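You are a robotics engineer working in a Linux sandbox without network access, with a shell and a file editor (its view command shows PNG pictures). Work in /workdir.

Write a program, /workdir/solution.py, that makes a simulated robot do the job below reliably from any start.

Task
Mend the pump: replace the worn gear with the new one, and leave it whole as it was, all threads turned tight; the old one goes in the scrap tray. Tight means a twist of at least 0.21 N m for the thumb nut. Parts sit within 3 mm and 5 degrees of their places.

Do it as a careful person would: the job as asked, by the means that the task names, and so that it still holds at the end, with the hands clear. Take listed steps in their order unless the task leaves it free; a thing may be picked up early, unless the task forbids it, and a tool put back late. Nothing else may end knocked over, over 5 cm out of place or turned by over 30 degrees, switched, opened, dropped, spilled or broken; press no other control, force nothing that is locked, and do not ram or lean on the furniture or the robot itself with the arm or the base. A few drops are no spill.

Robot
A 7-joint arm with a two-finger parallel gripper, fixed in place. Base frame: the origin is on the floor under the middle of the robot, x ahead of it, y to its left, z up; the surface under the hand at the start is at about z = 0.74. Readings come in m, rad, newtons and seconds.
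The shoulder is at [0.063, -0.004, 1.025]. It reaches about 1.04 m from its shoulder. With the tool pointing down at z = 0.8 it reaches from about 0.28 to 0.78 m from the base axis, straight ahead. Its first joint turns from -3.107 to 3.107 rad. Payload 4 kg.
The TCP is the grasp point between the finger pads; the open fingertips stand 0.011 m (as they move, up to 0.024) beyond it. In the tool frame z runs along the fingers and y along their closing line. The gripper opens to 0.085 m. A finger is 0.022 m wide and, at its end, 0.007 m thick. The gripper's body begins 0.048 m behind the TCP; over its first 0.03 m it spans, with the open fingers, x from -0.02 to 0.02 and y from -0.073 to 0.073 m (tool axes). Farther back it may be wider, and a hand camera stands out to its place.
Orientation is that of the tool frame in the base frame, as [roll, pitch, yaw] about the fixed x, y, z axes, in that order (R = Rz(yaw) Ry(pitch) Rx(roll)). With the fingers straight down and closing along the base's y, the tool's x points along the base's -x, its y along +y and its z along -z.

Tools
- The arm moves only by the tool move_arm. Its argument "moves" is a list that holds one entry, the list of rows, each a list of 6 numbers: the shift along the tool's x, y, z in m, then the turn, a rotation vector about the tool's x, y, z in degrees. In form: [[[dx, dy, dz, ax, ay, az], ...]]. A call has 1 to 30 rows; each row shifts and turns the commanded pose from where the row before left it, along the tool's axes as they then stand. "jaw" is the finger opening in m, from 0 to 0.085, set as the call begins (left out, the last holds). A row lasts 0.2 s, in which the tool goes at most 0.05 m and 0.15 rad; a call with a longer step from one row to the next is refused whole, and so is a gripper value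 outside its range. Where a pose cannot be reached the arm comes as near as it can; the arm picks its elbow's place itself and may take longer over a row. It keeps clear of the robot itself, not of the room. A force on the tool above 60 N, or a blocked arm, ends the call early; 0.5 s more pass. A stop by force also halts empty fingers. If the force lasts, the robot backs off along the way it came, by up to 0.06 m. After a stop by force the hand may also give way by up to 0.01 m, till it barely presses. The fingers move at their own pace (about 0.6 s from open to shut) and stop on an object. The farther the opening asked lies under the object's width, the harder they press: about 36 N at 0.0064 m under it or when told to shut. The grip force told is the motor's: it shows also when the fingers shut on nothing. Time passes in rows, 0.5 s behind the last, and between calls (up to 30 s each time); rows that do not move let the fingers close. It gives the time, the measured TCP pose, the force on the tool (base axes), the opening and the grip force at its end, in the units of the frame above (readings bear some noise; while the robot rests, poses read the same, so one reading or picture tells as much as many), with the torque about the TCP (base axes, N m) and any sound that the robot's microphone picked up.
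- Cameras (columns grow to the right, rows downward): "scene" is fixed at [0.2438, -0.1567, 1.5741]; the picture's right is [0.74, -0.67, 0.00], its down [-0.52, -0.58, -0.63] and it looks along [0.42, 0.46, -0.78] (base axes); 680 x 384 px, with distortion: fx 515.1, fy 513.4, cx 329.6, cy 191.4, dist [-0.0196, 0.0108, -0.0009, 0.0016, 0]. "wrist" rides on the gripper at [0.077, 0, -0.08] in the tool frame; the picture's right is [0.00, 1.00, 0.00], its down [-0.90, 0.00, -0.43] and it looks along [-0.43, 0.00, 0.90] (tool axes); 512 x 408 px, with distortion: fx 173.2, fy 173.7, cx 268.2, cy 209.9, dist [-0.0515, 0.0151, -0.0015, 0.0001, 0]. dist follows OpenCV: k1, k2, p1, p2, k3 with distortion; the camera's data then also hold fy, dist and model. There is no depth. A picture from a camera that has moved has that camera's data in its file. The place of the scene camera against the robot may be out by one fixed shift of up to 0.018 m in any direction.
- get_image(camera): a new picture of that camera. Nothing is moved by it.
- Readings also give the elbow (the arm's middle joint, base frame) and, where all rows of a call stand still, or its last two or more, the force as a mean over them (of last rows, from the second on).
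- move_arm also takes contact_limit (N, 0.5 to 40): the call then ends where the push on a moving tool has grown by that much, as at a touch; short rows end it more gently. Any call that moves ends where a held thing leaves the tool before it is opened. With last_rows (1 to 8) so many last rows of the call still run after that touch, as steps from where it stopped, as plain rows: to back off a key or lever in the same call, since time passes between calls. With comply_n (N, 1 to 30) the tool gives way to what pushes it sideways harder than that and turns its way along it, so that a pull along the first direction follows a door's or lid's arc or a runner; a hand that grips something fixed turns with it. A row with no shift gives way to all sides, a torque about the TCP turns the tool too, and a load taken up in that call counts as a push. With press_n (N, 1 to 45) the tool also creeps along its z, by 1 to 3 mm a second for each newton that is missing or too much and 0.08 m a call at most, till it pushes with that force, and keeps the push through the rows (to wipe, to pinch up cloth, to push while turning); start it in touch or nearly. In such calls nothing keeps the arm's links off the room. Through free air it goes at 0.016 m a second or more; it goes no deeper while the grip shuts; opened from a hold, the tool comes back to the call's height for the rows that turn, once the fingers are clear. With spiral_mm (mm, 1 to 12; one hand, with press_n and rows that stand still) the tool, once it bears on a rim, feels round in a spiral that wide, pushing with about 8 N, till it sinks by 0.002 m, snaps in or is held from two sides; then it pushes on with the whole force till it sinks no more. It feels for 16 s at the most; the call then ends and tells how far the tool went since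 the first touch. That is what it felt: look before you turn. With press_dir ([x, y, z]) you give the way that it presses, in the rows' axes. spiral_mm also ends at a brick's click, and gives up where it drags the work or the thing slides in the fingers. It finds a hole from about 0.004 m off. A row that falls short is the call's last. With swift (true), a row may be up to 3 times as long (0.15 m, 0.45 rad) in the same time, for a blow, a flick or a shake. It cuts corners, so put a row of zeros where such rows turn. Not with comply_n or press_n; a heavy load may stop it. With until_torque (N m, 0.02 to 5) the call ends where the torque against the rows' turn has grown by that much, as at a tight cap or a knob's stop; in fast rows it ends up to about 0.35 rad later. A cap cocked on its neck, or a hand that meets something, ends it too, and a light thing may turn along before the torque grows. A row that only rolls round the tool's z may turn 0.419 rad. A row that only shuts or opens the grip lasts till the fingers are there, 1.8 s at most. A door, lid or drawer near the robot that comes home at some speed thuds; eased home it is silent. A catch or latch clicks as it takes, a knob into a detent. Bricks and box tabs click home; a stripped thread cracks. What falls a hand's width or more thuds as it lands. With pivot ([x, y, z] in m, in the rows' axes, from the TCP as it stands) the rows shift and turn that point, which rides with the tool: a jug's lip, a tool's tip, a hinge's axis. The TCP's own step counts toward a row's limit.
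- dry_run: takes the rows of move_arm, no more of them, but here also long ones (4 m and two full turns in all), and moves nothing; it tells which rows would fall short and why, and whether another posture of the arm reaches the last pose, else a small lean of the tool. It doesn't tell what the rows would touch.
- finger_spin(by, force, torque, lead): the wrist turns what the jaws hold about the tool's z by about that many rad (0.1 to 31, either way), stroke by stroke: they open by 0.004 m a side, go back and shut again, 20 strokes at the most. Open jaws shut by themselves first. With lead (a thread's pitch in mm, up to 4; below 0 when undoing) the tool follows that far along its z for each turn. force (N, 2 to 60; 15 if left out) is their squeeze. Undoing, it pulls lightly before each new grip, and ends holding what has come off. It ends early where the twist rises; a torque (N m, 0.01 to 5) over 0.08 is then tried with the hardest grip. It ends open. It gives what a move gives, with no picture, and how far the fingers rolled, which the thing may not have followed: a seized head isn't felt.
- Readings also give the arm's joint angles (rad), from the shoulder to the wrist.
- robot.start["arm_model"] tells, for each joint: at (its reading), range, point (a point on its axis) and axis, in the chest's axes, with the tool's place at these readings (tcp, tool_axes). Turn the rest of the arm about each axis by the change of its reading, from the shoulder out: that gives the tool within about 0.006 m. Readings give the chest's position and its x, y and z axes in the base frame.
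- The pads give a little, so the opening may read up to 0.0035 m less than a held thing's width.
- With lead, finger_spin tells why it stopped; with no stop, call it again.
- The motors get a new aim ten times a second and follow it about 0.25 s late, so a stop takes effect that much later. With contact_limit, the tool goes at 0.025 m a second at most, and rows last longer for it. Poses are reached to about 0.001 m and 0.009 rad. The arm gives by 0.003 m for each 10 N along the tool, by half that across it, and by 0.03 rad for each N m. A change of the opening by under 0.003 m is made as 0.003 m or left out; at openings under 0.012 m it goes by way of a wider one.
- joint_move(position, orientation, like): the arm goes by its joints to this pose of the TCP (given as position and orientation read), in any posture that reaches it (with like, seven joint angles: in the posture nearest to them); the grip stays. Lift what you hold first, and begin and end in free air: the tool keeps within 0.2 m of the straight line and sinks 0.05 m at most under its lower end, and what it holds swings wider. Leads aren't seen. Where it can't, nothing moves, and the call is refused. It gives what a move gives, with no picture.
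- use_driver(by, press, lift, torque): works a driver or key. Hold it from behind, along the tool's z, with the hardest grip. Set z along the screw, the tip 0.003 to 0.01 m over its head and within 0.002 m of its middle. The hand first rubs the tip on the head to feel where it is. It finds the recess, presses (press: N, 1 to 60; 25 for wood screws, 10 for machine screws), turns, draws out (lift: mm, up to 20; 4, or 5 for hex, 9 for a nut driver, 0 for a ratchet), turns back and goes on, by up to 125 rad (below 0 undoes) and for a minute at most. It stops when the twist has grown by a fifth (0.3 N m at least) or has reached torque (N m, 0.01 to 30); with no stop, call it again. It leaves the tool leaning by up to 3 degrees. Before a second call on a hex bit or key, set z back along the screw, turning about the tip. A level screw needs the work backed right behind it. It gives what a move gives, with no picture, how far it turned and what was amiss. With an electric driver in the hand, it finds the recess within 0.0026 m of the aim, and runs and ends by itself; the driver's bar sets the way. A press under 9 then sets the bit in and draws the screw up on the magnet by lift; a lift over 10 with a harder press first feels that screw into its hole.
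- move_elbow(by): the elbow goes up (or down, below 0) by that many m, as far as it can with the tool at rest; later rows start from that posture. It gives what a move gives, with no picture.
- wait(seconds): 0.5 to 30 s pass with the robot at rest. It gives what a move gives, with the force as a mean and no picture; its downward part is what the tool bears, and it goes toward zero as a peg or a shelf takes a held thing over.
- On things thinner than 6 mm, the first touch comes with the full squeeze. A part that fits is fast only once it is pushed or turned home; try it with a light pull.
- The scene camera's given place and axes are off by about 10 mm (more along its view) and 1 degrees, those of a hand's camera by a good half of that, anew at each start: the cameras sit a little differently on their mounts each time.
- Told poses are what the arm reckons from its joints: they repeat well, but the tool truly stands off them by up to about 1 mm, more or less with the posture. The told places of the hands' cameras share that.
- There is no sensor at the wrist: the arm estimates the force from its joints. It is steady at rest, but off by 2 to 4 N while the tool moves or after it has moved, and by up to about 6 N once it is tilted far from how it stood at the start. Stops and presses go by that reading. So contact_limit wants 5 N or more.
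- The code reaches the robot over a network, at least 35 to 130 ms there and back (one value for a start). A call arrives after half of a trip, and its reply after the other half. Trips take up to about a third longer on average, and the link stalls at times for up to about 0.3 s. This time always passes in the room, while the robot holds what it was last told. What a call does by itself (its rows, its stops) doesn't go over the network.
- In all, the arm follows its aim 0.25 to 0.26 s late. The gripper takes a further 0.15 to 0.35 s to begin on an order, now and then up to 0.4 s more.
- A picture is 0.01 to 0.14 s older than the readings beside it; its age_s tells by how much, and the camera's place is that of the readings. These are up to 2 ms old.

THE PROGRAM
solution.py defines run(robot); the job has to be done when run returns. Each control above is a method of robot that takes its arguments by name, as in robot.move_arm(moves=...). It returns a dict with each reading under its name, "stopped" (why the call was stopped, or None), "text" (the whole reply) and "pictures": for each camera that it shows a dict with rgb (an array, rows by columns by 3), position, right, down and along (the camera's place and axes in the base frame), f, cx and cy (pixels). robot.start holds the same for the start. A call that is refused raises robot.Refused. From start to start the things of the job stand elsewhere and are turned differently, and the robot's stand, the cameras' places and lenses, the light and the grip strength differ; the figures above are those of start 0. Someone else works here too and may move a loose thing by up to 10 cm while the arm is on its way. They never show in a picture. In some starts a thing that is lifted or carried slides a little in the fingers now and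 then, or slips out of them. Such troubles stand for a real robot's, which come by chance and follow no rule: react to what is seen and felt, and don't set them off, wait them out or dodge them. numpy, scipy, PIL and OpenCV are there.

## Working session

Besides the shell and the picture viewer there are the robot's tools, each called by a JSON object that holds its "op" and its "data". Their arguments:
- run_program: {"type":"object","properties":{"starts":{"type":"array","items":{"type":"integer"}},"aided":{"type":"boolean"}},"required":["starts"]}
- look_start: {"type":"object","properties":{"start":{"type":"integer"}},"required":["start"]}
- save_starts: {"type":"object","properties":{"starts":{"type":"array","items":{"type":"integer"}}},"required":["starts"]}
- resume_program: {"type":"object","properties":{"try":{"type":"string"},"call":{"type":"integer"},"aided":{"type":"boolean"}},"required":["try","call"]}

Start 0 reads:
clock: 0.0
position: [0.4419, 0.316, 1.0458]
orientation: [-3.142, 0.0, -3.141]
force: [0.0, 0.0, 0.0]
torque: [0.0, 0.0, 0.0]
grip_width: 0.0851
gripper_force: 0.1
joint angles: [0.684, 0.456, -0.007, 1.267, 0.003, 1.419, 2.452]
elbow: [0.2072, 0.1129, 1.4031]
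chest position: [0.0001, 0.0001, 1.0247]
chest axes: [[1.0, 0.0004, 0.0], [-0.0004, 1.0, 0.0], [0.0, 0.0, 1.0]]
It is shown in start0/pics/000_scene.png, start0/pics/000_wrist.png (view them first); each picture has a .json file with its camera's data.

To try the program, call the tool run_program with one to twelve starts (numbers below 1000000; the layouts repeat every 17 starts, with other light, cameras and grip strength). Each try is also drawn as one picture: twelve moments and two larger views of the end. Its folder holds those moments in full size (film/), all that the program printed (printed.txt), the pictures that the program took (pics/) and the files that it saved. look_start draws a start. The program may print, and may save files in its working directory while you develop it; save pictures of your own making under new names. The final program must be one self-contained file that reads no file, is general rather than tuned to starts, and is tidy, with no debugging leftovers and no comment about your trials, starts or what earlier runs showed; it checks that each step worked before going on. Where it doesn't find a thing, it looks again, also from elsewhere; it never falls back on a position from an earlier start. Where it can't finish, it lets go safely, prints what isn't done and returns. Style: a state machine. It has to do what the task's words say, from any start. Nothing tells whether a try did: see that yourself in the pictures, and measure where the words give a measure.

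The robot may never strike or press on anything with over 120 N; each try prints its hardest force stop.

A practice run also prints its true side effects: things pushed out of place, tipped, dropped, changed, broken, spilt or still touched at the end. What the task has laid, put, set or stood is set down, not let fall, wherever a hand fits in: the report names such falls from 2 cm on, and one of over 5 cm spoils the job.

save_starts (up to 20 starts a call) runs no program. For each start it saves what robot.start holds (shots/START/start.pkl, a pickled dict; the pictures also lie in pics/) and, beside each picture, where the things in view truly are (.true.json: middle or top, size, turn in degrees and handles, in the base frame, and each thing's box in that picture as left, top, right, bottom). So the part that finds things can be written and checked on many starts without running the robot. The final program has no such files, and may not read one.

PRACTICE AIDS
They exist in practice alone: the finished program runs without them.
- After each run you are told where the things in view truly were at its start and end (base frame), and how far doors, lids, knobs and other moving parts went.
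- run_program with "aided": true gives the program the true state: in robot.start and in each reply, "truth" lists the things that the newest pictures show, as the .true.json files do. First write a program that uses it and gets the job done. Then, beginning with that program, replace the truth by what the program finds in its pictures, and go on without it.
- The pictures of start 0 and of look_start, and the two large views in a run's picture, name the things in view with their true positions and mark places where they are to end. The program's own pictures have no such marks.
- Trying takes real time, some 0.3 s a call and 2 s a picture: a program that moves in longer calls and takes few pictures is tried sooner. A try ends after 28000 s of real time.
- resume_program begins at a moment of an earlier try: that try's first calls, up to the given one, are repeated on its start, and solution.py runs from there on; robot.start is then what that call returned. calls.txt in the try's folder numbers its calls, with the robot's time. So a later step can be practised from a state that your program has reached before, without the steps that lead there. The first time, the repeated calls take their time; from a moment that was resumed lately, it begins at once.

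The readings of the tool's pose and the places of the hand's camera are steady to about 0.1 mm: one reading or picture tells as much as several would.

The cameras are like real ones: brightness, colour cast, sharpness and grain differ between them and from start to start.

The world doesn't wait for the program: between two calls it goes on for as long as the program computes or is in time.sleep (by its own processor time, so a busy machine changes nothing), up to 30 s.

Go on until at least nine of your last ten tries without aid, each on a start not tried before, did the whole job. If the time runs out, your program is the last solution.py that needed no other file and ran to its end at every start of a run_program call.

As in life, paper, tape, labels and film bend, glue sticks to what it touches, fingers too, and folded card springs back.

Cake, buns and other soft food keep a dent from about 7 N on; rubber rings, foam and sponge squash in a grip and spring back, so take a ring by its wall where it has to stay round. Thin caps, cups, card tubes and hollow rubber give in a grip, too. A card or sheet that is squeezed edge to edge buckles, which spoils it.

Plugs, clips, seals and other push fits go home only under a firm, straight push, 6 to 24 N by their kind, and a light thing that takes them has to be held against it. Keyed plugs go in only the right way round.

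```bash
cd /workdir; ls -laR . | head -50; cat start0/pics/*.json; nproc; free -g; python3 -V; pip list 2>/dev/null
```

```text
.:
total 16
drwxr-xr-x  4 agent agent 4096 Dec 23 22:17 .
drwxr-xr-x 22 root  root  4096 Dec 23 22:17 ..
drwxr-xr-x  2 agent agent 4096 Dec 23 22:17 pics
drwxr-xr-x  3 agent agent 4096 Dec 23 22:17 start0

./pics:
total 8
drwxr-xr-x 2 agent agent 4096 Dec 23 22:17 .
drwxr-xr-x 4 agent agent 4096 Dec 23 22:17 ..

./start0:
total 12
drwxr-xr-x 3 agent agent 4096 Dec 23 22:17 .
drwxr-xr-x 4 agent agent 4096 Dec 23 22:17 ..
drwxr-xr-x 2 agent agent 4096 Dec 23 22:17 pics

./start0/pics:
total 620
drwxr-xr-x 2 agent agent   4096 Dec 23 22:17 .
drwxr-xr-x 3 agent agent   4096 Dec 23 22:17 ..
-rw-r--r-- 1 agent agent    274 Jan  1  1970 000_scene.json
-rw-r--r-- 1 agent agent 329791 Jan  1  1970 000_scene.png
-rw-r--r-- 1 agent agent    273 Jan  1  1970 000_wrist.json
-rw-r--r-- 1 agent agent 285364 Jan  1  1970 000_wrist.png
{"position": [0.2438, -0.1567, 1.5741], "right": [0.7423, -0.67, 0.0], "down": [-0.5226, -0.5791, -0.6257], "along": [0.4192, 0.4645, -0.78], "f": 515.1, "cx": 329.6, "cy": 191.4, "fy": 513.4, "dist": [-0.0196, 0.0108, -0.0009, 0.0016, 0], "model": "radial", "age_s": 0.042}{"position": [0.3651, 0.3163, 1.1261], "right": [-0.0015, 1.0, -0.0004], "down": [0.903, 0.0015, 0.4297], "along": [0.4297, 0.0003, -0.903], "f": 173.2, "cx": 268.2, "cy": 209.9, "fy": 173.7, "dist": [-0.0515, 0.0151, -0.0015, 0.0001, 0], "model": "radial", "age_s": 0.047}2
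               total        used        free      shared  buff/cache   available
Mem:               3           0           3           0           0           3
Swap:              0           0           0
Python 3.13.15
```

View /workdir/start0/pics/000_scene.png

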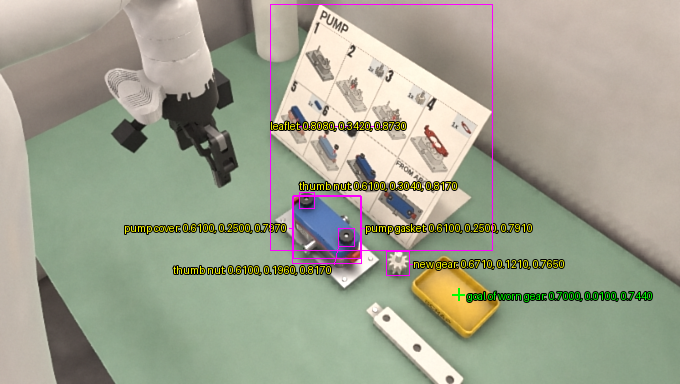

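View /workdir/start0/pics/000_wrist.png

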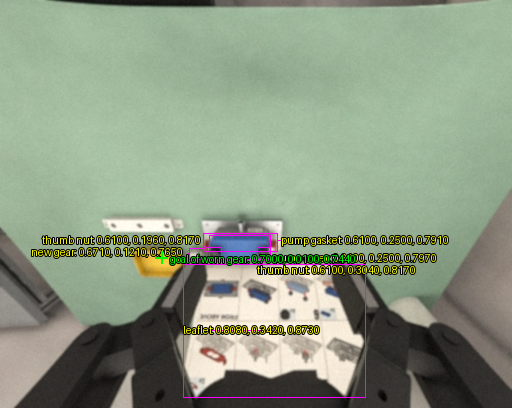

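{"op": "save_starts", "data": {"starts": [0,1,2,3,4,5,6,7,8,9,10,11,12,13,14,15,16]}}

```text
shots/0: start.pkl, pics/000_scene.true.json, pics/000_wrist.true.json
shots/1: start.pkl, pics/000_scene.true.json, pics/000_wrist.true.json
shots/2: start.pkl, pics/000_scene.true.json, pics/000_wrist.true.json
shots/3: start.pkl, pics/000_scene.true.json, pics/000_wrist.true.json
shots/4: start.pkl, pics/000_scene.true.json, pics/000_wrist.true.json
shots/5: start.pkl, pics/000_scene.true.json, pics/000_wrist.true.json
shots/6: start.pkl, pics/000_scene.true.json, pics/000_wrist.true.json
shots/7: start.pkl, pics/000_scene.true.json, pics/000_wrist.true.json
shots/8: start.pkl, pics/000_scene.true.json, pics/000_wrist.true.json
shots/9: start.pkl, pics/000_scene.true.json, pics/000_wrist.true.json
shots/10: start.pkl, pics/000_scene.true.json, pics/000_wrist.true.json
shots/11: start.pkl, pics/000_scene.true.json, pics/000_wrist.true.json
shots/12: start.pkl, pics/000_scene.true.json, pics/000_wrist.true.json
shots/13: start.pkl, pics/000_scene.true.json, pics/000_wrist.true.json
shots/14: start.pkl, pics/000_scene.true.json, pics/000_wrist.true.json
shots/15: start.pkl, pics/000_scene.true.json, pics/000_wrist.true.json
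shots/16: start.pkl, pics/000_scene.true.json, pics/000_wrist.true.json
```

{"op": "look_start", "data": {"start": 1}}

```text
clock: 0.0
position: [0.4633, -0.0634, 1.0854]
orientation: [-3.141, 0.0, -3.14]
force: [0.0, 0.0, 0.0]
torque: [0.0, 0.0, 0.0]
grip_width: 0.0852
gripper_force: 0.0
joint angles: [0.26, 0.243, 0.553, 1.48, -0.127, 1.454, -2.847]
elbow: [0.163, 0.0209, 1.4318]
chest position: [-0.0, -0.0002, 1.0249]
chest axes: [[1.0, 0.0004, 0.0], [-0.0004, 1.0, 0.0], [0.0, 0.0, 1.0]]
pictures: runs/002_start1/pics/000_scene.png, runs/002_start1/pics/000_wrist.png
```

```bash
cd /workdir; ls; cat shots/0/pics/000_scene.true.json; echo; cat shots/0/pics/000_wrist.true.json; python3 -c "
import pickle
d=pickle.load(open('shots/0/start.pkl','rb'))
for k,v in d.items():
    if k=='pictures':
        for c,p in v.items():
            print(c,{a:(b if a!='rgb' else b.shape) for a,b in p.items()})
    else: print(k,':',v)
"
```

```text
pics
runs
shots
start0
{"time_s": 0.0, "things": [{"name": "new gear", "centre": [0.671, 0.121, 0.765], "size": [0.038, 0.037, 0.05], "yaw": 166.0, "tilt": 0, "foot_top_z": [0.74, 0.79], "box": [386, 251, 409, 275]}, {"name": "pump gasket", "centre": [0.61, 0.25, 0.791], "size": [0.172, 0.056, 0.018], "yaw": -90.0, "tilt": 0, "foot_top_z": [0.782, 0.8], "box": [292, 196, 361, 263]}, {"name": "pump cover", "centre": [0.61, 0.25, 0.797], "size": [0.136, 0.056, 0.022], "yaw": -90.0, "tilt": 0, "foot_top_z": [0.786, 0.808], "box": [293, 195, 360, 258]}, {"name": "thumb nut", "centre": [0.61, 0.304, 0.817], "size": [0.028, 0.028, 0.019], "yaw": -90.0, "tilt": 0, "foot_top_z": [0.808, 0.827], "box": [299, 192, 314, 208]}, {"name": "thumb nut", "centre": [0.61, 0.196, 0.817], "size": [0.028, 0.028, 0.019], "yaw": -90.0, "tilt": 0, "foot_top_z":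 [0.808, 0.827], "box": [338, 228, 354, 246]}, {"name": "scrap tray", "top": [0.7, 0.01, 0.744], "size": [0.124, 0.084], "yaw": -90.0}, {"name": "leaflet", "centre": [0.808, 0.342, 0.873], "size": [0.42, 0.193, 0.265], "yaw": -90.0, "tilt": 0, "foot_top_z": [0.74, 1.005], "box": [270, 4, 492, 250]}]}
{"time_s": 0.0, "things": [{"name": "new gear", "centre": [0.671, 0.121, 0.765], "size": [0.038, 0.037, 0.05], "yaw": 166.0, "tilt": 0, "foot_top_z": [0.74, 0.79], "box": [189, 248, 205, 259]}, {"name": "pump gasket", "centre": [0.61, 0.25, 0.791], "size": [0.172, 0.056, 0.018], "yaw": -90.0, "tilt": 0, "foot_top_z": [0.782, 0.8], "box": [203, 233, 277, 251]}, {"name": "pump cover", "centre": [0.61, 0.25, 0.797], "size": [0.136, 0.056, 0.022], "yaw": -90.0, "tilt": 0, "foot_top_z": [0.786, 0.808], "box": [209, 235, 270, 259]}, {"name": "thumb nut", "centre": [0.61, 0.304, 0.817], "size": [0.028, 0.028, 0.019], "yaw": -90.0, "tilt": 0, "foot_top_z": [0.808, 0.827], "box": [257, 247, 270, 261]}, {"name": "thumb nut", "centre": [0.61, 0.196, 0.817], "size": [0.028, 0.028, 0.019], "yaw": -90.0, "tilt": 0, "foot_top_z": [0.808, 0.827], "box": [207, 247, 221, 261]}, {"name": "scrap tray", "top": [0.7, 0.01, 0.744], "size": [0.124, 0.084], "yaw": -90.0}, {"name": "leaflet", "centre": [0.808, 0.342, 0.873], "size": [0.42, 0.193, 0.265], "yaw": -90.0, "tilt": 0, "foot_top_z": [0.74, 1.005], "box": [183, 264, 365, 397]}]}stopped : None
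text : clock: 0.0
position: [0.4419, 0.316, 1.0458]
orientation: [-3.142, 0.0, -3.141]
force: [0.0, 0.0, 0.0]
torque: [0.0, 0.0, 0.0]
grip_width: 0.0851
gripper_force: 0.1
joint angles: [0.684, 0.456, -0.007, 1.267, 0.003, 1.419, 2.452]
elbow: [0.2072, 0.1129, 1.4031]
chest position: [0.0001, 0.0001, 1.0247]
chest axes: [[1.0, 0.0004, 0.0], [-0.0004, 1.0, 0.0], [0.0, 0.0, 1.0]]
clock : 0.0
position : [0.4419, 0.316, 1.0458]
orientation : [-3.142, 0.0, -3.141]
force : [0.0, 0.0, 0.0]
torque : [0.0, 0.0, 0.0]
grip_width : 0.0851
gripper_force : 0.1
joint angles : [0.684, 0.456, -0.007, 1.267, 0.003, 1.419, 2.452]
elbow : [0.2072, 0.1129, 1.4031]
chest position : [0.0001, 0.0001, 1.0247]
chest axes : [[1.0, 0.0004, 0.0], [-0.0004, 1.0, 0.0], [0.0, 0.0, 1.0]]
scene {'position': array([ 0.2438, -0.1567,  1.5741]), 'right': array([ 0.7423, -0.67  ,  0.    ]), 'down': array([-0.5226, -0.5791, -0.6257]), 'along': array([ 0.4192,  0.4645, -0.78  ]), 'f': 515.1, 'cx': 329.6, 'cy': 191.4, 'fy': 513.4, 'dist': array([-0.0196,  0.0108, -0.0009,  0.0016,  0.    ]), 'model': 'radial', 'age_s': 0.042, 'rgb': (384, 680, 3)}
wrist {'position': array([0.3651, 0.3163, 1.1261]), 'right': array([-1.5e-03,  1.0e+00, -4.0e-04]), 'down': array([0.903 , 0.0015, 0.4297]), 'along': array([ 4.297e-01,  3.000e-04, -9.030e-01]), 'f': 173.2, 'cx': 268.2, 'cy': 209.9, 'fy': 173.7, 'dist': array([-0.0515,  0.0151, -0.0015,  0.0001,  0.    ]), 'model': 'radial', 'age_s': 0.047, 'rgb': (408, 512, 3)}
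arm_model : {'at': [0.68399, 0.45536, -0.00646, 1.26711, 0.00262, 1.41878, 2.45166], 'range': [[-3.05433, 3.05433], [-2.19911, 2.19911], [-3.05433, 3.05433], [0.03491, 2.53073], [-3.05433, 3.05433], [-2.04204, 2.04204], [-3.05433, 3.05433]], 'point': [[0.06, 0.0, -0.1284], [0.0634, -0.0042, 0.0], [0.1391, 0.0494, 0.1889], [0.2068, 0.1127, 0.3779], [0.3616, 0.2488, 0.3465], [0.4422, 0.3156, 0.3305], [0.4421, 0.3158, 0.163]], 'axis': [[0.0, 0.0, 1.0], [-0.6319, 0.775, 0.0], [-0.3408, -0.2779, -0.8981], [-0.6364, 0.7714, 0.0028], [-0.7623, -0.6294, 0.151], [-0.6367, 0.7711, 0.0002], [-0.0002, -0.0004, 1.0]], 'slides': [False, False, False, False, False, False, False], 'tcp': [0.4422, 0.3159, 0.021], 'tool_axes': [[-1.0, -0.0002, -0.0002], [-0.0002, 1.0, 0.0004], [0.0002, 0.0004, -1.0]]}
```

View /workdir/runs/002_start1/pics/000_scene.png

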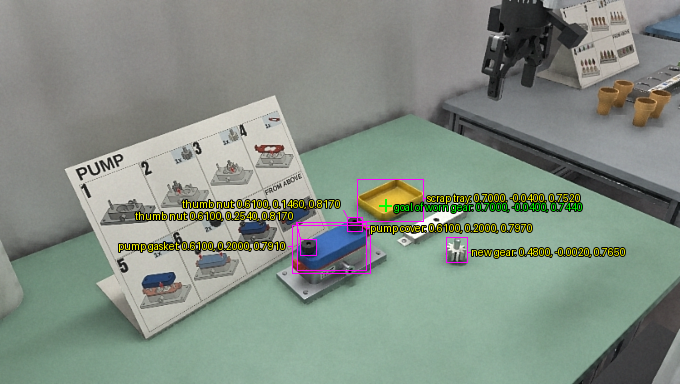

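```bash
cd /workdir; mkdir -p view; cat > /tmp/sheet.py <<'E'
import pickle, numpy as np, cv2, json
S=[pickle.load(open(f'shots/{i}/start.pkl','rb')) for i in range(17)]
for i,d in enumerate(S):
    t={}
    for c in ('scene','wrist'):
        for th in json.load(open(f'shots/{i}/pics/000_{c}.true.json'))['things']:
            t[(th['name'],tuple(th.get('centre',th.get('top'))))]=th
    print(i,'tcp',d['position'],d['orientation'],'cam',d['pictures']['scene']['position'],d['pictures']['scene']['rgb'].shape,d['pictures']['scene']['f'],d['pictures']['wrist']['rgb'].shape,d['pictures']['wrist']['f'])
    for k,th in sorted(t.items()):
        print('    ',k,th['size'],th['yaw'])
for n in range(3):
    ims=[]
    for i in range(n*6,n*6+6):
        if i<17:
            im=cv2.resize(S[i]['pictures']['scene']['rgb'],(680,384))[:,:,::-1].copy()
            cv2.putText(im,str(i),(10,30),0,1,(0,0,255),2)
        else: im=np.zeros((384,680,3),np.uint8)
        ims.append(im)
    cv2.imwrite(f'view/scene{n}.png',np.vstack([np.hstack(ims[k:k+2]) for k in (0,2,4)]))
E
python3 /tmp/sheet.py
```

```text
0 tcp [0.4419, 0.316, 1.0458] [-3.142, 0.0, -3.141] cam [ 0.2438 -0.1567  1.5741] (384, 680, 3) 515.1 (408, 512, 3) 173.2
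     ('leaflet', (0.808, 0.342, 0.873)) [0.42, 0.193, 0.265] -90.0
     ('new gear', (0.671, 0.121, 0.765)) [0.038, 0.037, 0.05] 166.0
     ('pump cover', (0.61, 0.25, 0.797)) [0.136, 0.056, 0.022] -90.0
     ('pump gasket', (0.61, 0.25, 0.791)) [0.172, 0.056, 0.018] -90.0
     ('scrap tray', (0.7, 0.01, 0.744)) [0.124, 0.084] -90.0
     ('thumb nut', (0.61, 0.196, 0.817)) [0.028, 0.028, 0.019] -90.0
     ('thumb nut', (0.61, 0.304, 0.817)) [0.028, 0.028, 0.019] -90.0
1 tcp [0.4633, -0.0634, 1.0854] [-3.141, 0.0, -3.14] cam [0.0426 0.6589 1.3763] (384, 680, 3) 515.1 (408, 512, 3) 173.2
     ('new gear', (0.48, -0.002, 0.765)) [0.038, 0.037, 0.05] 180.0
     ('pump cover', (0.61, 0.2, 0.797)) [0.136, 0.056, 0.022] -90.0
     ('pump gasket', (0.61, 0.2, 0.791)) [0.172, 0.056, 0.018] -90.0
     ('scrap tray', (0.7, -0.04, 0.744)) [0.124, 0.084] -90.0
     ('scrap tray', (0.7, -0.04, 0.752)) [0.13, 0.09, 0.025] -90.0
     ('thumb nut', (0.61, 0.146, 0.817)) [0.028, 0.028, 0.019] -90.0
     ('thumb nut', (0.61, 0.254, 0.817)) [0.028, 0.028, 0.019] -90.0
2 tcp [0.4425, 0.1241, 1.115] [-3.141, -0.002, -3.14] cam [0.1685 0.569  1.5014] (384, 680, 3) 515.1 (408, 512, 3) 173.2
     ('new gear', (0.689, 0.311, 0.765)) [0.038, 0.037, 0.05] 0.0
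     ('pump cover', (0.61, 0.25, 0.797)) [0.136, 0.056, 0.022] -90.0
     ('pump gasket', (0.61, 0.25, 0.791)) [0.172, 0.056, 0.018] -90.0
     ('scrap tray', (0.679, 0.043, 0.744)) [0.124, 0.084] 180.0
     ('scrap tray', (0.679, 0.043, 0.752)) [0.13, 0.09, 0.025] 180.0
     ('thumb nut', (0.61, 0.196, 0.817)) [0.028, 0.028, 0.019] -90.0
     ('thumb nut', (0.61, 0.304, 0.817)) [0.028, 0.028, 0.019] -90.0
3 tcp [0.4596, -0.0203, 1.0456] [-3.142, 0.0, -3.141] cam [0.3499 0.683  1.4969] (384, 680, 3) 515.1 (408, 512, 3) 173.2
     ('new gear', (0.621, -0.039, 0.764)) [0.038, 0.037, 0.05] -160.0
     ('pump cover', (0.61, 0.2, 0.797)) [0.136, 0.056, 0.022] -90.0
     ('pump gasket', (0.61, 0.2, 0.791)) [0.172, 0.056, 0.018] -90.0
     ('scrap tray', (0.7, -0.04, 0.744)) [0.124, 0.084] -90.0
     ('scrap tray', (0.7, -0.04, 0.752)) [0.13, 0.09, 0.025] -90.0
     ('thumb nut', (0.61, 0.146, 0.817)) [0.028, 0.028, 0.019] -90.0
     ('thumb nut', (0.61, 0.254, 0.817)) [0.028, 0.028, 0.019] -90.0
4 tcp [0.4485, -0.1015, 1.0466] [3.142, 0.0, -3.141] cam [0.2329 0.7744 1.4041] (384, 680, 3) 515.1 (408, 512, 3) 173.2
     ('new gear', (0.735, 0.334, 0.765)) [0.038, 0.037, 0.05] -143.0
     ('pump cover', (0.66, 0.3, 0.797)) [0.136, 0.056, 0.022] -90.0
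     ('pump gasket', (0.66, 0.3, 0.791)) [0.172, 0.056, 0.018] -90.0
     ('scrap tray', (0.717, 0.09, 0.744)) [0.124, 0.084] -83.0
     ('scrap tray', (0.717, 0.09, 0.752)) [0.13, 0.09, 0.025] -83.0
     ('thumb nut', (0.66, 0.246, 0.817)) [0.028, 0.028, 0.019] -90.0
     ('thumb nut', (0.66, 0.354, 0.817)) [0.028, 0.028, 0.019] -90.0
5 tcp [0.2031, 0.3996, 1.1052] [3.141, 0.0, -3.14] cam [0.3729 0.9843 1.4067] (384, 680, 3) 515.1 (408, 512, 3) 173.2
     ('new gear', (0.495, 0.127, 0.765)) [0.038, 0.037, 0.05] -117.0
     ('pump cover', (0.61, 0.3, 0.797)) [0.136, 0.056, 0.022] -90.0
     ('pump gasket', (0.61, 0.3, 0.791)) [0.172, 0.056, 0.018] -90.0
     ('scrap tray', (0.7, 0.06, 0.744)) [0.124, 0.084] -90.0
     ('thumb nut', (0.61, 0.246, 0.817)) [0.028, 0.028, 0.019] -90.0
     ('thumb nut', (0.61, 0.354, 0.817)) [0.028, 0.028, 0.019] -90.0
6 tcp [0.4728, 0.0623, 1.0404] [-3.14, 0.001, -3.141] cam [0.4164 0.8548 1.4137] (384, 680, 3) 515.1 (408, 512, 3) 173.2
     ('new gear', (0.579, 0.245, 0.765)) [0.038, 0.037, 0.05] -39.0
     ('pump cover', (0.66, 0.25, 0.797)) [0.136, 0.056, 0.022] -90.0
     ('pump gasket', (0.66, 0.25, 0.791)) [0.172, 0.056, 0.018] -90.0
     ('scrap tray', (0.724, 0.06, 0.744)) [0.124, 0.084] 176.0
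     ('scrap tray', (0.724, 0.06, 0.752)) [0.13, 0.09, 0.025] 176.0
     ('thumb nut', (0.66, 0.196, 0.817)) [0.028, 0.028, 0.019] -90.0
     ('thumb nut', (0.66, 0.304, 0.817)) [0.028, 0.028, 0.019] -90.0
7 tcp [0.4572, 0.0466, 1.0988] [3.141, 0.0, -3.142] cam [0.1956 0.6816 1.5249] (384, 680, 3) 515.1 (408, 512, 3) 173.2
     ('new gear', (0.733, 0.184, 0.765)) [0.038, 0.037, 0.05] 123.0
     ('pump cover', (0.66, 0.3, 0.797)) [0.136, 0.056, 0.022] -90.0
     ('pump gasket', (0.66, 0.3, 0.791)) [0.172, 0.056, 0.018] -90.0
     ('scrap tray', (0.533, 0.237, 0.744)) [0.124, 0.084] -151.0
     ('scrap tray', (0.533, 0.237, 0.752)) [0.13, 0.09, 0.025] -151.0
     ('thumb nut', (0.66, 0.246, 0.817)) [0.028, 0.028, 0.019] -90.0
     ('thumb nut', (0.66, 0.354, 0.817)) [0.028, 0.028, 0.019] -90.0
8 tcp [0.4393, -0.32, 1.0579] [3.141, 0.0, -3.141] cam [0.3382 0.5032 1.5573] (384, 680, 3) 515.1 (408, 512, 3) 173.2
     ('new gear', (0.683, 0.104, 0.765)) [0.038, 0.037, 0.05] -10.0
     ('pump cover', (0.61, 0.1, 0.797)) [0.136, 0.056, 0.022] -90.0
     ('pump gasket', (0.61, 0.1, 0.791)) [0.172, 0.056, 0.018] -90.0
     ('scrap tray', (0.687, -0.065, 0.744)) [0.124, 0.084] -54.0
     ('thumb nut', (0.61, 0.046, 0.817)) [0.028, 0.028, 0.019] -90.0
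     ('thumb nut', (0.61, 0.154, 0.817)) [0.028, 0.028, 0.019] -90.0
9 tcp [0.4376, -0.1414, 1.0694] [3.141, 0.0, -3.14] cam [ 0.1042 -0.3501  1.3637] (384, 680, 3) 515.1 (408, 512, 3) 173.2
     ('new gear', (0.703, 0.26, 0.765)) [0.038, 0.037, 0.05] 124.0
     ('pump cover', (0.61, 0.3, 0.797)) [0.136, 0.056, 0.022] -90.0
     ('pump gasket', (0.61, 0.3, 0.791)) [0.172, 0.056, 0.018] -90.0
     ('scrap tray', (0.7, 0.06, 0.744)) [0.124, 0.084] -90.0
     ('thumb nut', (0.61, 0.246, 0.817)) [0.028, 0.028, 0.019] -90.0
     ('thumb nut', (0.61, 0.354, 0.817)) [0.028, 0.028, 0.019] -90.0
10 tcp [0.4341, -0.1519, 1.0616] [3.141, 0.0, 3.14] cam [0.1999 0.6776 1.4775] (384, 680, 3) 515.1 (408, 512, 3) 173.2
     ('new gear', (0.457, 0.24, 0.765)) [0.038, 0.037, 0.05] 146.0
     ('pump cover', (0.61, 0.3, 0.797)) [0.136, 0.056, 0.022] -90.0
     ('pump gasket', (0.61, 0.3, 0.791)) [0.172, 0.056, 0.018] -90.0
     ('scrap tray', (0.486, 0.128, 0.744)) [0.124, 0.084] -5.0
     ('scrap tray', (0.486, 0.128, 0.752)) [0.13, 0.09, 0.025] -5.0
     ('thumb nut', (0.61, 0.246, 0.817)) [0.028, 0.028, 0.019] -90.0
     ('thumb nut', (0.61, 0.354, 0.817)) [0.028, 0.028, 0.019] -90.0
11 tcp [0.1926, 0.4173, 1.0874] [-3.141, 0.0, -3.14] cam [0.2517 0.8673 1.4569] (384, 680, 3) 515.1 (408, 512, 3) 173.2
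     ('new gear', (0.603, 0.218, 0.765)) [0.038, 0.037, 0.05] 126.0
     ('pump cover', (0.61, 0.35, 0.797)) [0.136, 0.056, 0.022] -90.0
     ('pump gasket', (0.61, 0.35, 0.791)) [0.172, 0.056, 0.018] -90.0
     ('scrap tray', (0.484, 0.166, 0.744)) [0.124, 0.084] 96.0
     ('thumb nut', (0.61, 0.296, 0.817)) [0.028, 0.028, 0.019] -90.0
     ('thumb nut', (0.61, 0.404, 0.817)) [0.028, 0.028, 0.019] -90.0
12 tcp [0.4801, -0.2554, 1.0344] [-3.141, -0.002, -3.141] cam [-0.1819 -0.2339  1.4726] (384, 680, 3) 515.1 (408, 512, 3) 173.2
     ('new gear', (0.2, -0.469, 0.765)) [0.038, 0.037, 0.05] 53.0
     ('pump cover', (0.35, -0.61, 0.797)) [0.136, 0.056, 0.022] 180.0
     ('pump gasket', (0.35, -0.61, 0.791)) [0.172, 0.056, 0.018] 180.0
     ('scrap tray', (0.182, -0.681, 0.744)) [0.124, 0.084] 16.0
     ('thumb nut', (0.296, -0.61, 0.817)) [0.028, 0.028, 0.019] -180.0
     ('thumb nut', (0.404, -0.61, 0.817)) [0.028, 0.028, 0.019] -180.0
13 tcp [0.4498, 0.1024, 1.0258] [-3.141, 0.0, -3.141] cam [ 0.3596 -0.3076  1.442 ] (384, 680, 3) 481.5 (408, 512, 3) 173.2
     ('new gear', (0.539, 0.098, 0.764)) [0.038, 0.037, 0.05] 141.0
     ('pump cover', (0.61, 0.3, 0.797)) [0.136, 0.056, 0.022] -90.0
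     ('pump gasket', (0.61, 0.3, 0.791)) [0.172, 0.056, 0.018] -90.0
     ('scrap tray', (0.654, 0.06, 0.744)) [0.124, 0.084] 81.0
     ('scrap tray', (0.654, 0.06, 0.752)) [0.13, 0.09, 0.025] 81.0
     ('thumb nut', (0.61, 0.246, 0.817)) [0.028, 0.028, 0.019] -90.0
     ('thumb nut', (0.61, 0.354, 0.817)) [0.028, 0.028, 0.019] -90.0
14 tcp [0.4587, 0.0569, 1.1132] [-3.141, 0.002, -3.142] cam [0.2829 0.7751 1.3764] (384, 680, 3) 515.1 (408, 512, 3) 173.2
     ('new gear', (0.691, 0.08, 0.758)) [0.038, 0.037, 0.05] -59.0
     ('pump cover', (0.66, 0.25, 0.797)) [0.136, 0.056, 0.022] -90.0
     ('pump gasket', (0.66, 0.25, 0.791)) [0.172, 0.056, 0.018] -90.0
     ('scrap tray', (0.751, 0.01, 0.744)) [0.124, 0.084] -91.0
     ('thumb nut', (0.66, 0.196, 0.817)) [0.028, 0.028, 0.019] -90.0
     ('thumb nut', (0.66, 0.304, 0.817)) [0.028, 0.028, 0.019] -90.0
15 tcp [0.4309, -0.0795, 1.1145] [3.141, 0.0, 3.141] cam [0.3254 0.7004 1.4154] (384, 680, 3) 515.1 (408, 512, 3) 173.2
     ('new gear', (0.538, 0.189, 0.765)) [0.038, 0.037, 0.05] -22.0
     ('pump cover', (0.61, 0.2, 0.797)) [0.136, 0.056, 0.022] -90.0
     ('pump gasket', (0.61, 0.2, 0.791)) [0.172, 0.056, 0.018] -90.0
     ('scrap tray', (0.681, 0.039, 0.744)) [0.124, 0.084] 67.0
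     ('thumb nut', (0.61, 0.146, 0.817)) [0.028, 0.028, 0.019] -90.0
     ('thumb nut', (0.61, 0.254, 0.817)) [0.028, 0.028, 0.019] -90.0
16 tcp [0.2037, 0.4481, 1.017] [-3.14, -0.002, -3.142] cam [ 0.0065 -0.1935  1.4748] (384, 680, 3) 515.1 (408, 512, 3) 173.2
     ('new gear', (0.69, 0.172, 0.765)) [0.038, 0.037, 0.05] 155.0
     ('pump cover', (0.66, 0.3, 0.797)) [0.136, 0.056, 0.022] -90.0
     ('pump gasket', (0.66, 0.3, 0.791)) [0.172, 0.056, 0.018] -90.0
     ('scrap tray', (0.75, 0.06, 0.744)) [0.124, 0.084] -90.0
     ('thumb nut', (0.66, 0.246, 0.817)) [0.028, 0.028, 0.019] -90.0
     ('thumb nut', (0.66, 0.354, 0.817)) [0.028, 0.028, 0.019] -90.0
```

View /workdir/view/scene0.png

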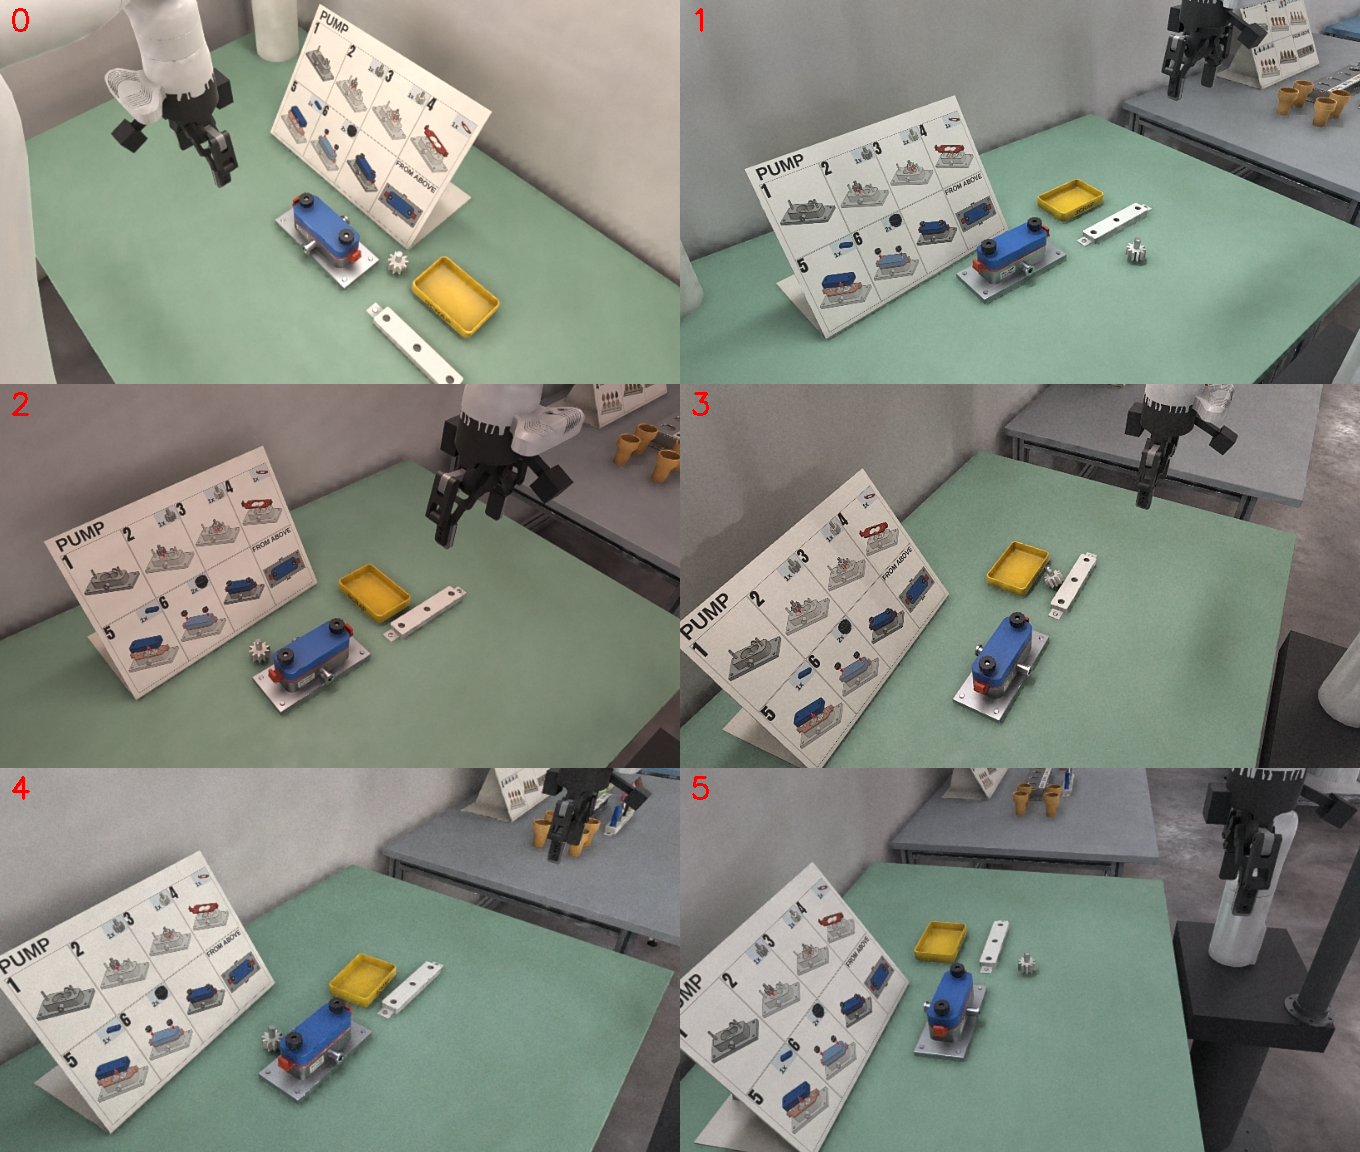

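View /workdir/view/scene1.png

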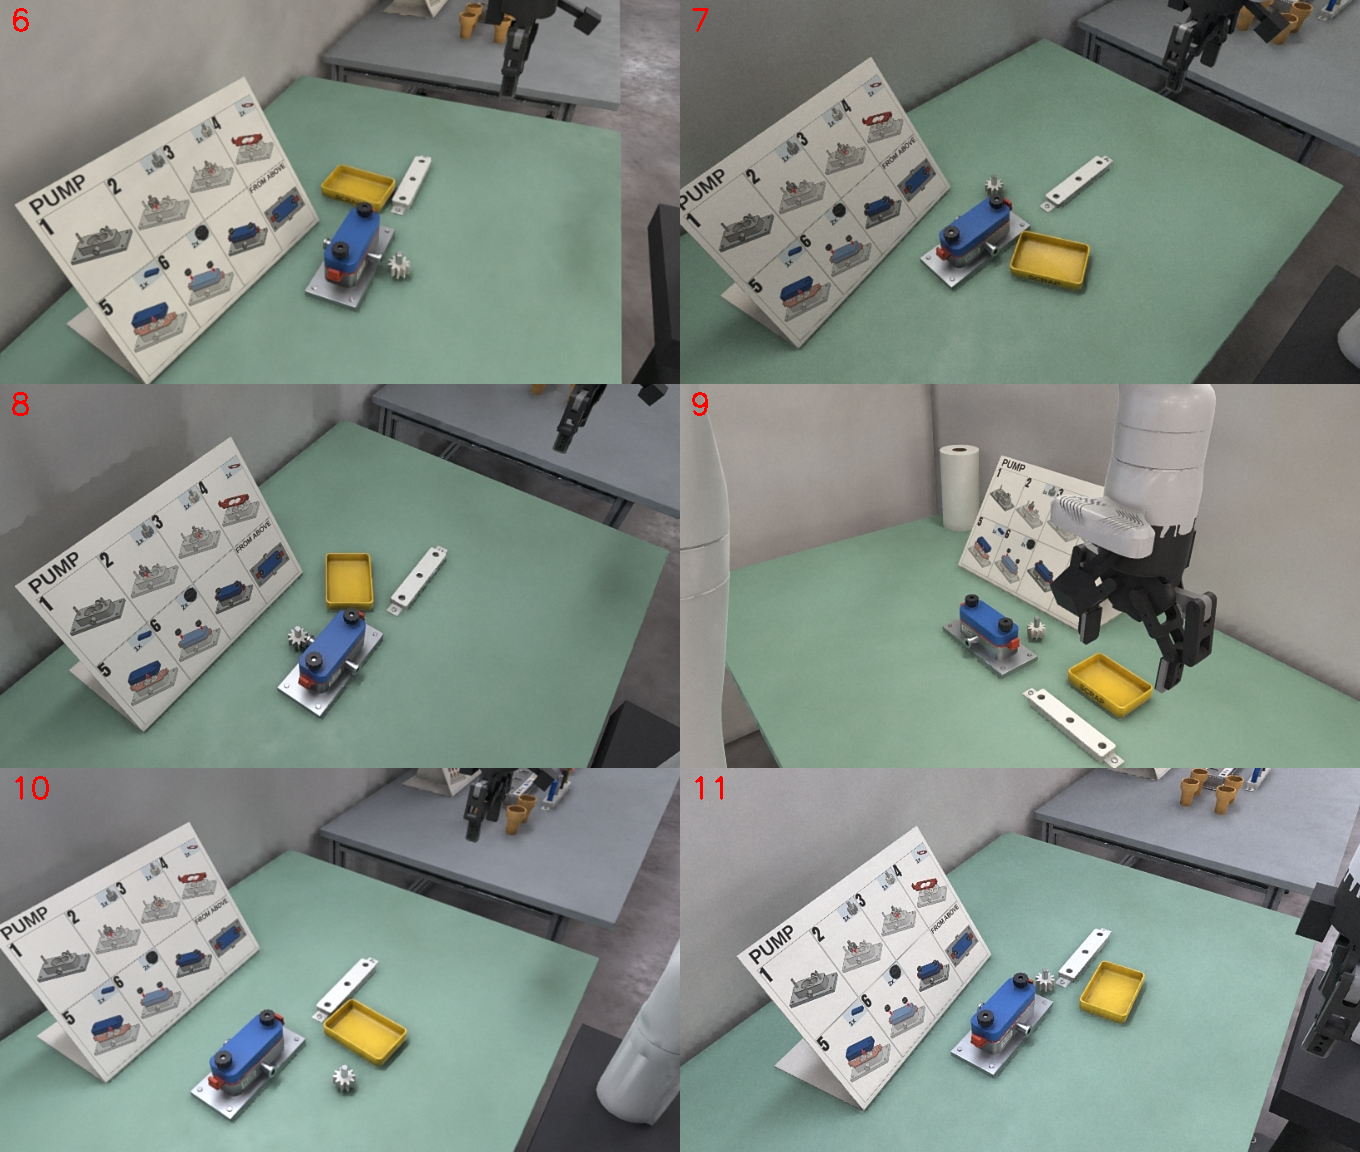

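View /workdir/view/scene2.png

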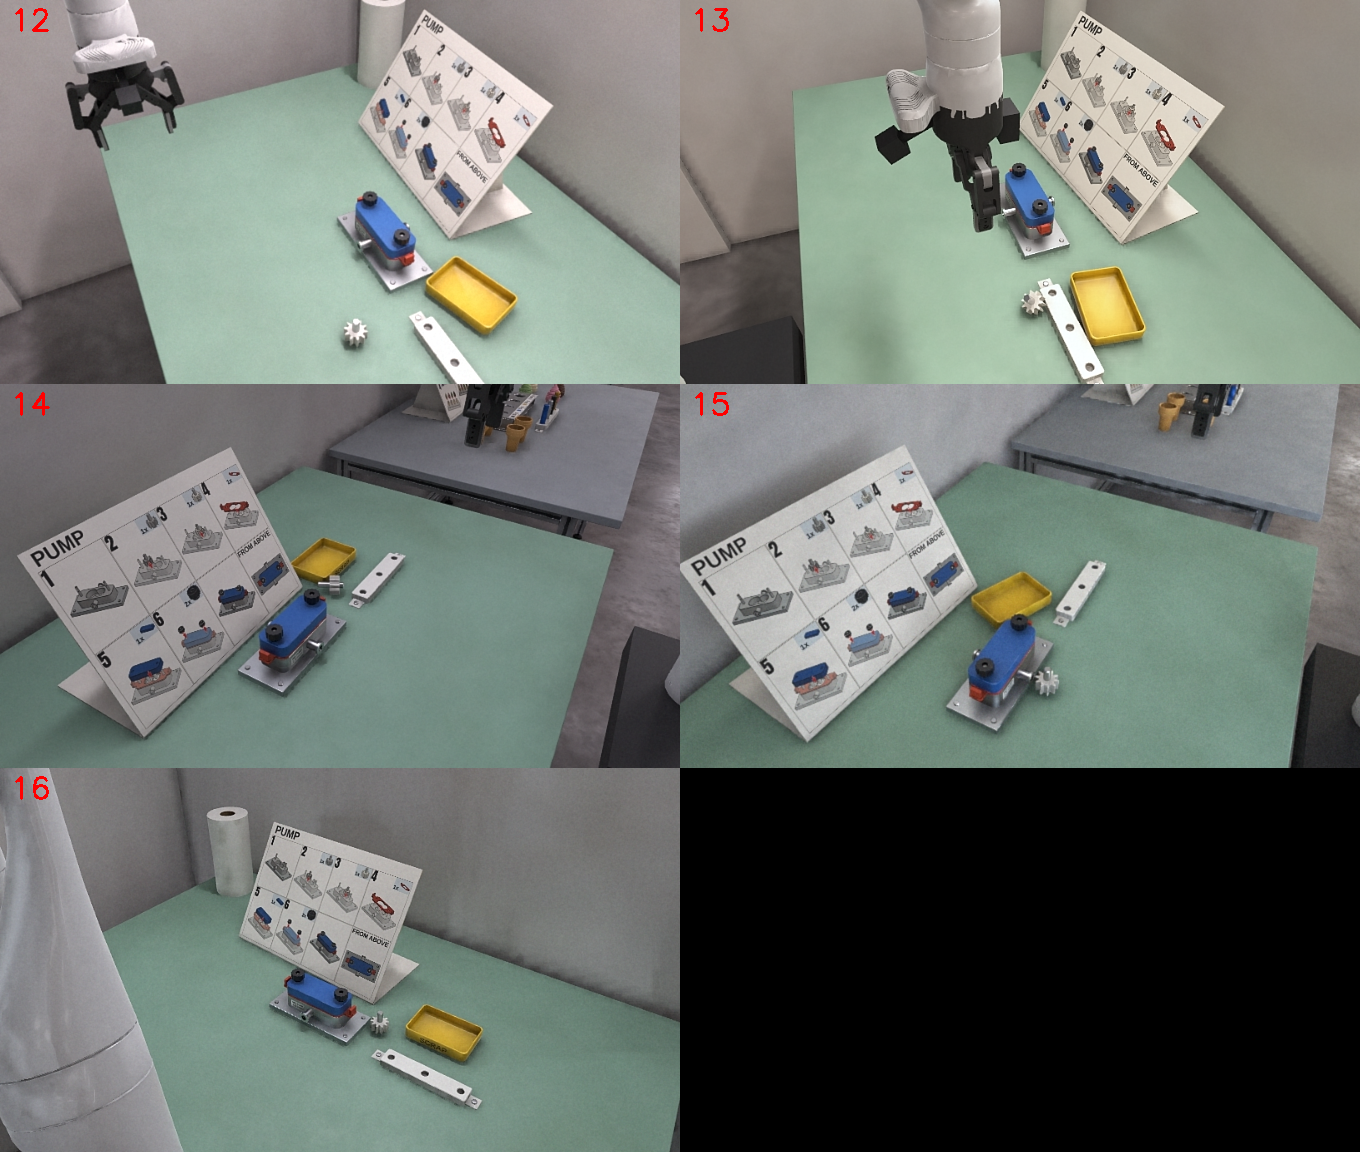

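{"op": "save_starts", "data": {"starts": [17,18,19,20,29,30,31,48,65,1003,5014,77777]}}

```text
shots/17: start.pkl, pics/000_scene.true.json, pics/000_wrist.true.json
shots/18: start.pkl, pics/000_scene.true.json, pics/000_wrist.true.json
shots/19: start.pkl, pics/000_scene.true.json, pics/000_wrist.true.json
shots/20: start.pkl, pics/000_scene.true.json, pics/000_wrist.true.json
shots/29: start.pkl, pics/000_scene.true.json, pics/000_wrist.true.json
shots/30: start.pkl, pics/000_scene.true.json, pics/000_wrist.true.json
shots/31: start.pkl, pics/000_scene.true.json, pics/000_wrist.true.json
shots/48: start.pkl, pics/000_scene.true.json, pics/000_wrist.true.json
shots/65: start.pkl, pics/000_scene.true.json, pics/000_wrist.true.json
shots/1003: start.pkl, pics/000_scene.true.json, pics/000_wrist.true.json
shots/5014: start.pkl, pics/000_scene.true.json, pics/000_wrist.true.json
shots/77777: start.pkl, pics/000_scene.true.json, pics/000_wrist.true.json
```

```bash
cd /workdir; cat > /tmp/s2.py <<'E'
import pickle, numpy as np, cv2, json
for i in [0,17,1,18,2,19,3,20,12,29,13,30,14,31,48,65,1003,5014,77777]:
    d=pickle.load(open(f'shots/{i}/start.pkl','rb'))
    t={}
    for c in ('scene','wrist'):
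        for th in json.load(open(f'shots/{i}/pics/000_{c}.true.json'))['things']:
            t[(th['name'],tuple(th.get('centre',th.get('top'))))]=th
    print(i,i%17,'tcp',d['position'],'cam',d['pictures']['scene']['position'],d['pictures']['wrist']['f'],d['pictures']['wrist']['cx'], [ (k[1],th['yaw'],th.get('tilt'),th.get('foot_top_z')) for k,th in sorted(t.items()) if k[0] in('new gear','pump cover')])
E
python3 /tmp/s2.py
cat > solution.py <<'E'
import numpy as np
from scipy.spatial.transform import Rotation as Rot

def pose(r):
    return np.array(r['position'],float), Rot.from_euler('xyz', r['orientation']).as_matrix()

class Arm:
    def __init__(s, robot):
        s.r=robot; s.last=robot.start
        s.p,s.R=pose(robot.start)
    def go(s,p,R=None,step=0.04,**kw):
        R=s.R if R is None else R
        p=np.array(p,float)
        rv=Rot.from_matrix(s.R.T@R).as_rotvec()
        n=int(max(1,np.ceil(np.linalg.norm(p-s.p)/step),np.ceil(np.linalg.norm(rv)/0.14)))
        rows=[];Rc=s.R
        for i in range(n):
            rows.append(list(Rc.T@(p-s.p)/n)+list(np.degrees(rv/n)))
            Rc=Rc@Rot.from_rotvec(rv/n).as_matrix()
        rows=[[float(x) for x in r] for r in rows]
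        s.last=s.r.move_arm(moves=[rows],**kw)
        s.p,s.R=p,R
        print('go',p.round(4),'->',s.last['position'],s.last['orientation'],s.last['force'],s.last['stopped'],list(s.last.get('pictures',{})))
        return s.last

def down(yaw,tilt=0):
    return Rot.from_euler('z',yaw,degrees=True).as_matrix()@np.diag([-1.,1,-1])@Rot.from_euler('y',tilt,degrees=True).as_matrix()

def run(robot):
    a=Arm(robot)
    r=a.go([0.5,0.25,1.0])
    print(r['text'])
    for p,t in (([0.62,0.25,0.90],0),([0.61,0.25,0.86],0),([0.55,0.25,0.84],-25),([0.60,0.25,0.86],25),([0.68,0.22,0.92],-35),([0.68,0.34,0.92],-35),([0.68,0.46,0.92],-35),([0.58,0.0,0.92],0),([0.58,0.0,0.82],0),([0.66,0.121,0.82],0)):
        a.go(p,down(0,t))
        r=robot.get_image(camera='wrist')
    print(r['text'])
E
```

```text
0 0 tcp [0.4419, 0.316, 1.0458] cam [ 0.2438 -0.1567  1.5741] 173.2 268.2 [((0.671, 0.121, 0.765), 166.0, 0, [0.74, 0.79]), ((0.61, 0.25, 0.797), -90.0, 0, [0.786, 0.808])]
17 0 tcp [0.5421, 0.0338, 1.0141] cam [0.1745 0.7482 1.405 ] 173.2 268.2 [((0.671, 0.121, 0.765), 166.0, 0, [0.74, 0.79]), ((0.61, 0.25, 0.797), -90.0, 0, [0.786, 0.808])]
1 1 tcp [0.4633, -0.0634, 1.0854] cam [0.0426 0.6589 1.3763] 173.2 268.2 [((0.48, -0.002, 0.765), 180.0, 0, [0.74, 0.79]), ((0.61, 0.2, 0.797), -90.0, 0, [0.786, 0.808])]
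18 1 tcp [0.3899, 0.2435, 1.1213] cam [ 0.339  -0.3435  1.5169] 173.2 268.2 [((0.48, -0.002, 0.765), 180.0, 0, [0.74, 0.79]), ((0.61, 0.2, 0.797), -90.0, 0, [0.786, 0.808])]
2 2 tcp [0.4425, 0.1241, 1.115] cam [0.1685 0.569  1.5014] 173.2 268.2 [((0.689, 0.311, 0.765), 0.0, 0, [0.74, 0.79]), ((0.61, 0.25, 0.797), -90.0, 0, [0.786, 0.808])]
19 2 tcp [0.4566, -0.0572, 1.0796] cam [0.2305 0.6795 1.443 ] 173.2 268.2 [((0.689, 0.311, 0.765), 0.0, 0, [0.74, 0.79]), ((0.61, 0.25, 0.797), -90.0, 0, [0.786, 0.808])]
3 3 tcp [0.4596, -0.0203, 1.0456] cam [0.3499 0.683  1.4969] 173.2 268.2 [((0.621, -0.039, 0.764), -160.0, 31, [0.73, 0.798]), ((0.61, 0.2, 0.797), -90.0, 0, [0.786, 0.808])]
20 3 tcp [0.4597, -0.0004, 1.0601] cam [0.2253 0.5324 1.5483] 173.2 268.2 [((0.621, -0.039, 0.764), -160.0, 31, [0.73, 0.798]), ((0.61, 0.2, 0.797), -90.0, 0, [0.786, 0.808])]
12 12 tcp [0.4801, -0.2554, 1.0344] cam [-0.1819 -0.2339  1.4726] 173.2 268.2 [((0.2, -0.469, 0.765), 53.0, 0, [0.74, 0.79]), ((0.35, -0.61, 0.797), 180.0, 0, [0.786, 0.808])]
29 12 tcp [0.0986, -0.4489, 1.0626] cam [ 0.8268 -0.2893  1.5393] 173.2 268.2 [((0.2, -0.469, 0.765), 53.0, 0, [0.74, 0.79]), ((0.35, -0.61, 0.797), 180.0, 0, [0.786, 0.808])]
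13 13 tcp [0.4498, 0.1024, 1.0258] cam [ 0.3596 -0.3076  1.442 ] 173.2 268.2 [((0.539, 0.098, 0.764), 141.0, 31, [0.729, 0.799]), ((0.61, 0.3, 0.797), -90.0, 0, [0.786, 0.808])]
30 13 tcp [0.4587, 0.0325, 1.0876] cam [0.1901 0.7799 1.3988] 173.2 268.2 [((0.539, 0.098, 0.764), 141.0, 31, [0.729, 0.799]), ((0.61, 0.3, 0.797), -90.0, 0, [0.786, 0.808])]
14 14 tcp [0.4587, 0.0569, 1.1132] cam [0.2829 0.7751 1.3764] 173.2 268.2 [((0.691, 0.08, 0.758), -59.0, 90, [0.732, 0.784]), ((0.66, 0.25, 0.797), -90.0, 0, [0.786, 0.808])]
31 14 tcp [0.3686, 0.2745, 1.1141] cam [0.0334 0.8246 1.735 ] 173.2 268.2 [((0.691, 0.08, 0.758), -59.0, 90, [0.732, 0.784]), ((0.66, 0.25, 0.797), -90.0, 0, [0.786, 0.808])]
48 14 tcp [0.4873, 0.0949, 1.017] cam [0.1666 0.6106 1.4542] 173.2 268.2 [((0.691, 0.08, 0.758), -59.0, 90, [0.732, 0.784]), ((0.66, 0.25, 0.797), -90.0, 0, [0.786, 0.808])]
65 14 tcp [0.4492, 0.0972, 1.0934] cam [0.025  0.9264 1.6013] 173.2 268.2 [((0.691, 0.08, 0.758), -59.0, 90, [0.732, 0.784]), ((0.66, 0.25, 0.797), -90.0, 0, [0.786, 0.808])]
1003 0 tcp [0.4302, 0.1599, 1.0762] cam [0.0216 0.8715 1.7229] 173.2 268.2 [((0.671, 0.121, 0.765), 166.0, 0, [0.74, 0.79]), ((0.61, 0.25, 0.797), -90.0, 0, [0.786, 0.808])]
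5014 16 tcp [0.4348, 0.0037, 1.0666] cam [0.2514 0.7089 1.5425] 173.2 268.2 [((0.69, 0.172, 0.765), 155.0, 0, [0.74, 0.79]), ((0.66, 0.3, 0.797), -90.0, 0, [0.786, 0.808])]
77777 2 tcp [0.4599, -0.0024, 1.1001] cam [ 0.4353 -0.3948  1.358 ] 173.2 268.2 [((0.689, 0.311, 0.765), 0.0, 0, [0.74, 0.79]), ((0.61, 0.25, 0.797), -90.0, 0, [0.786, 0.808])]
```

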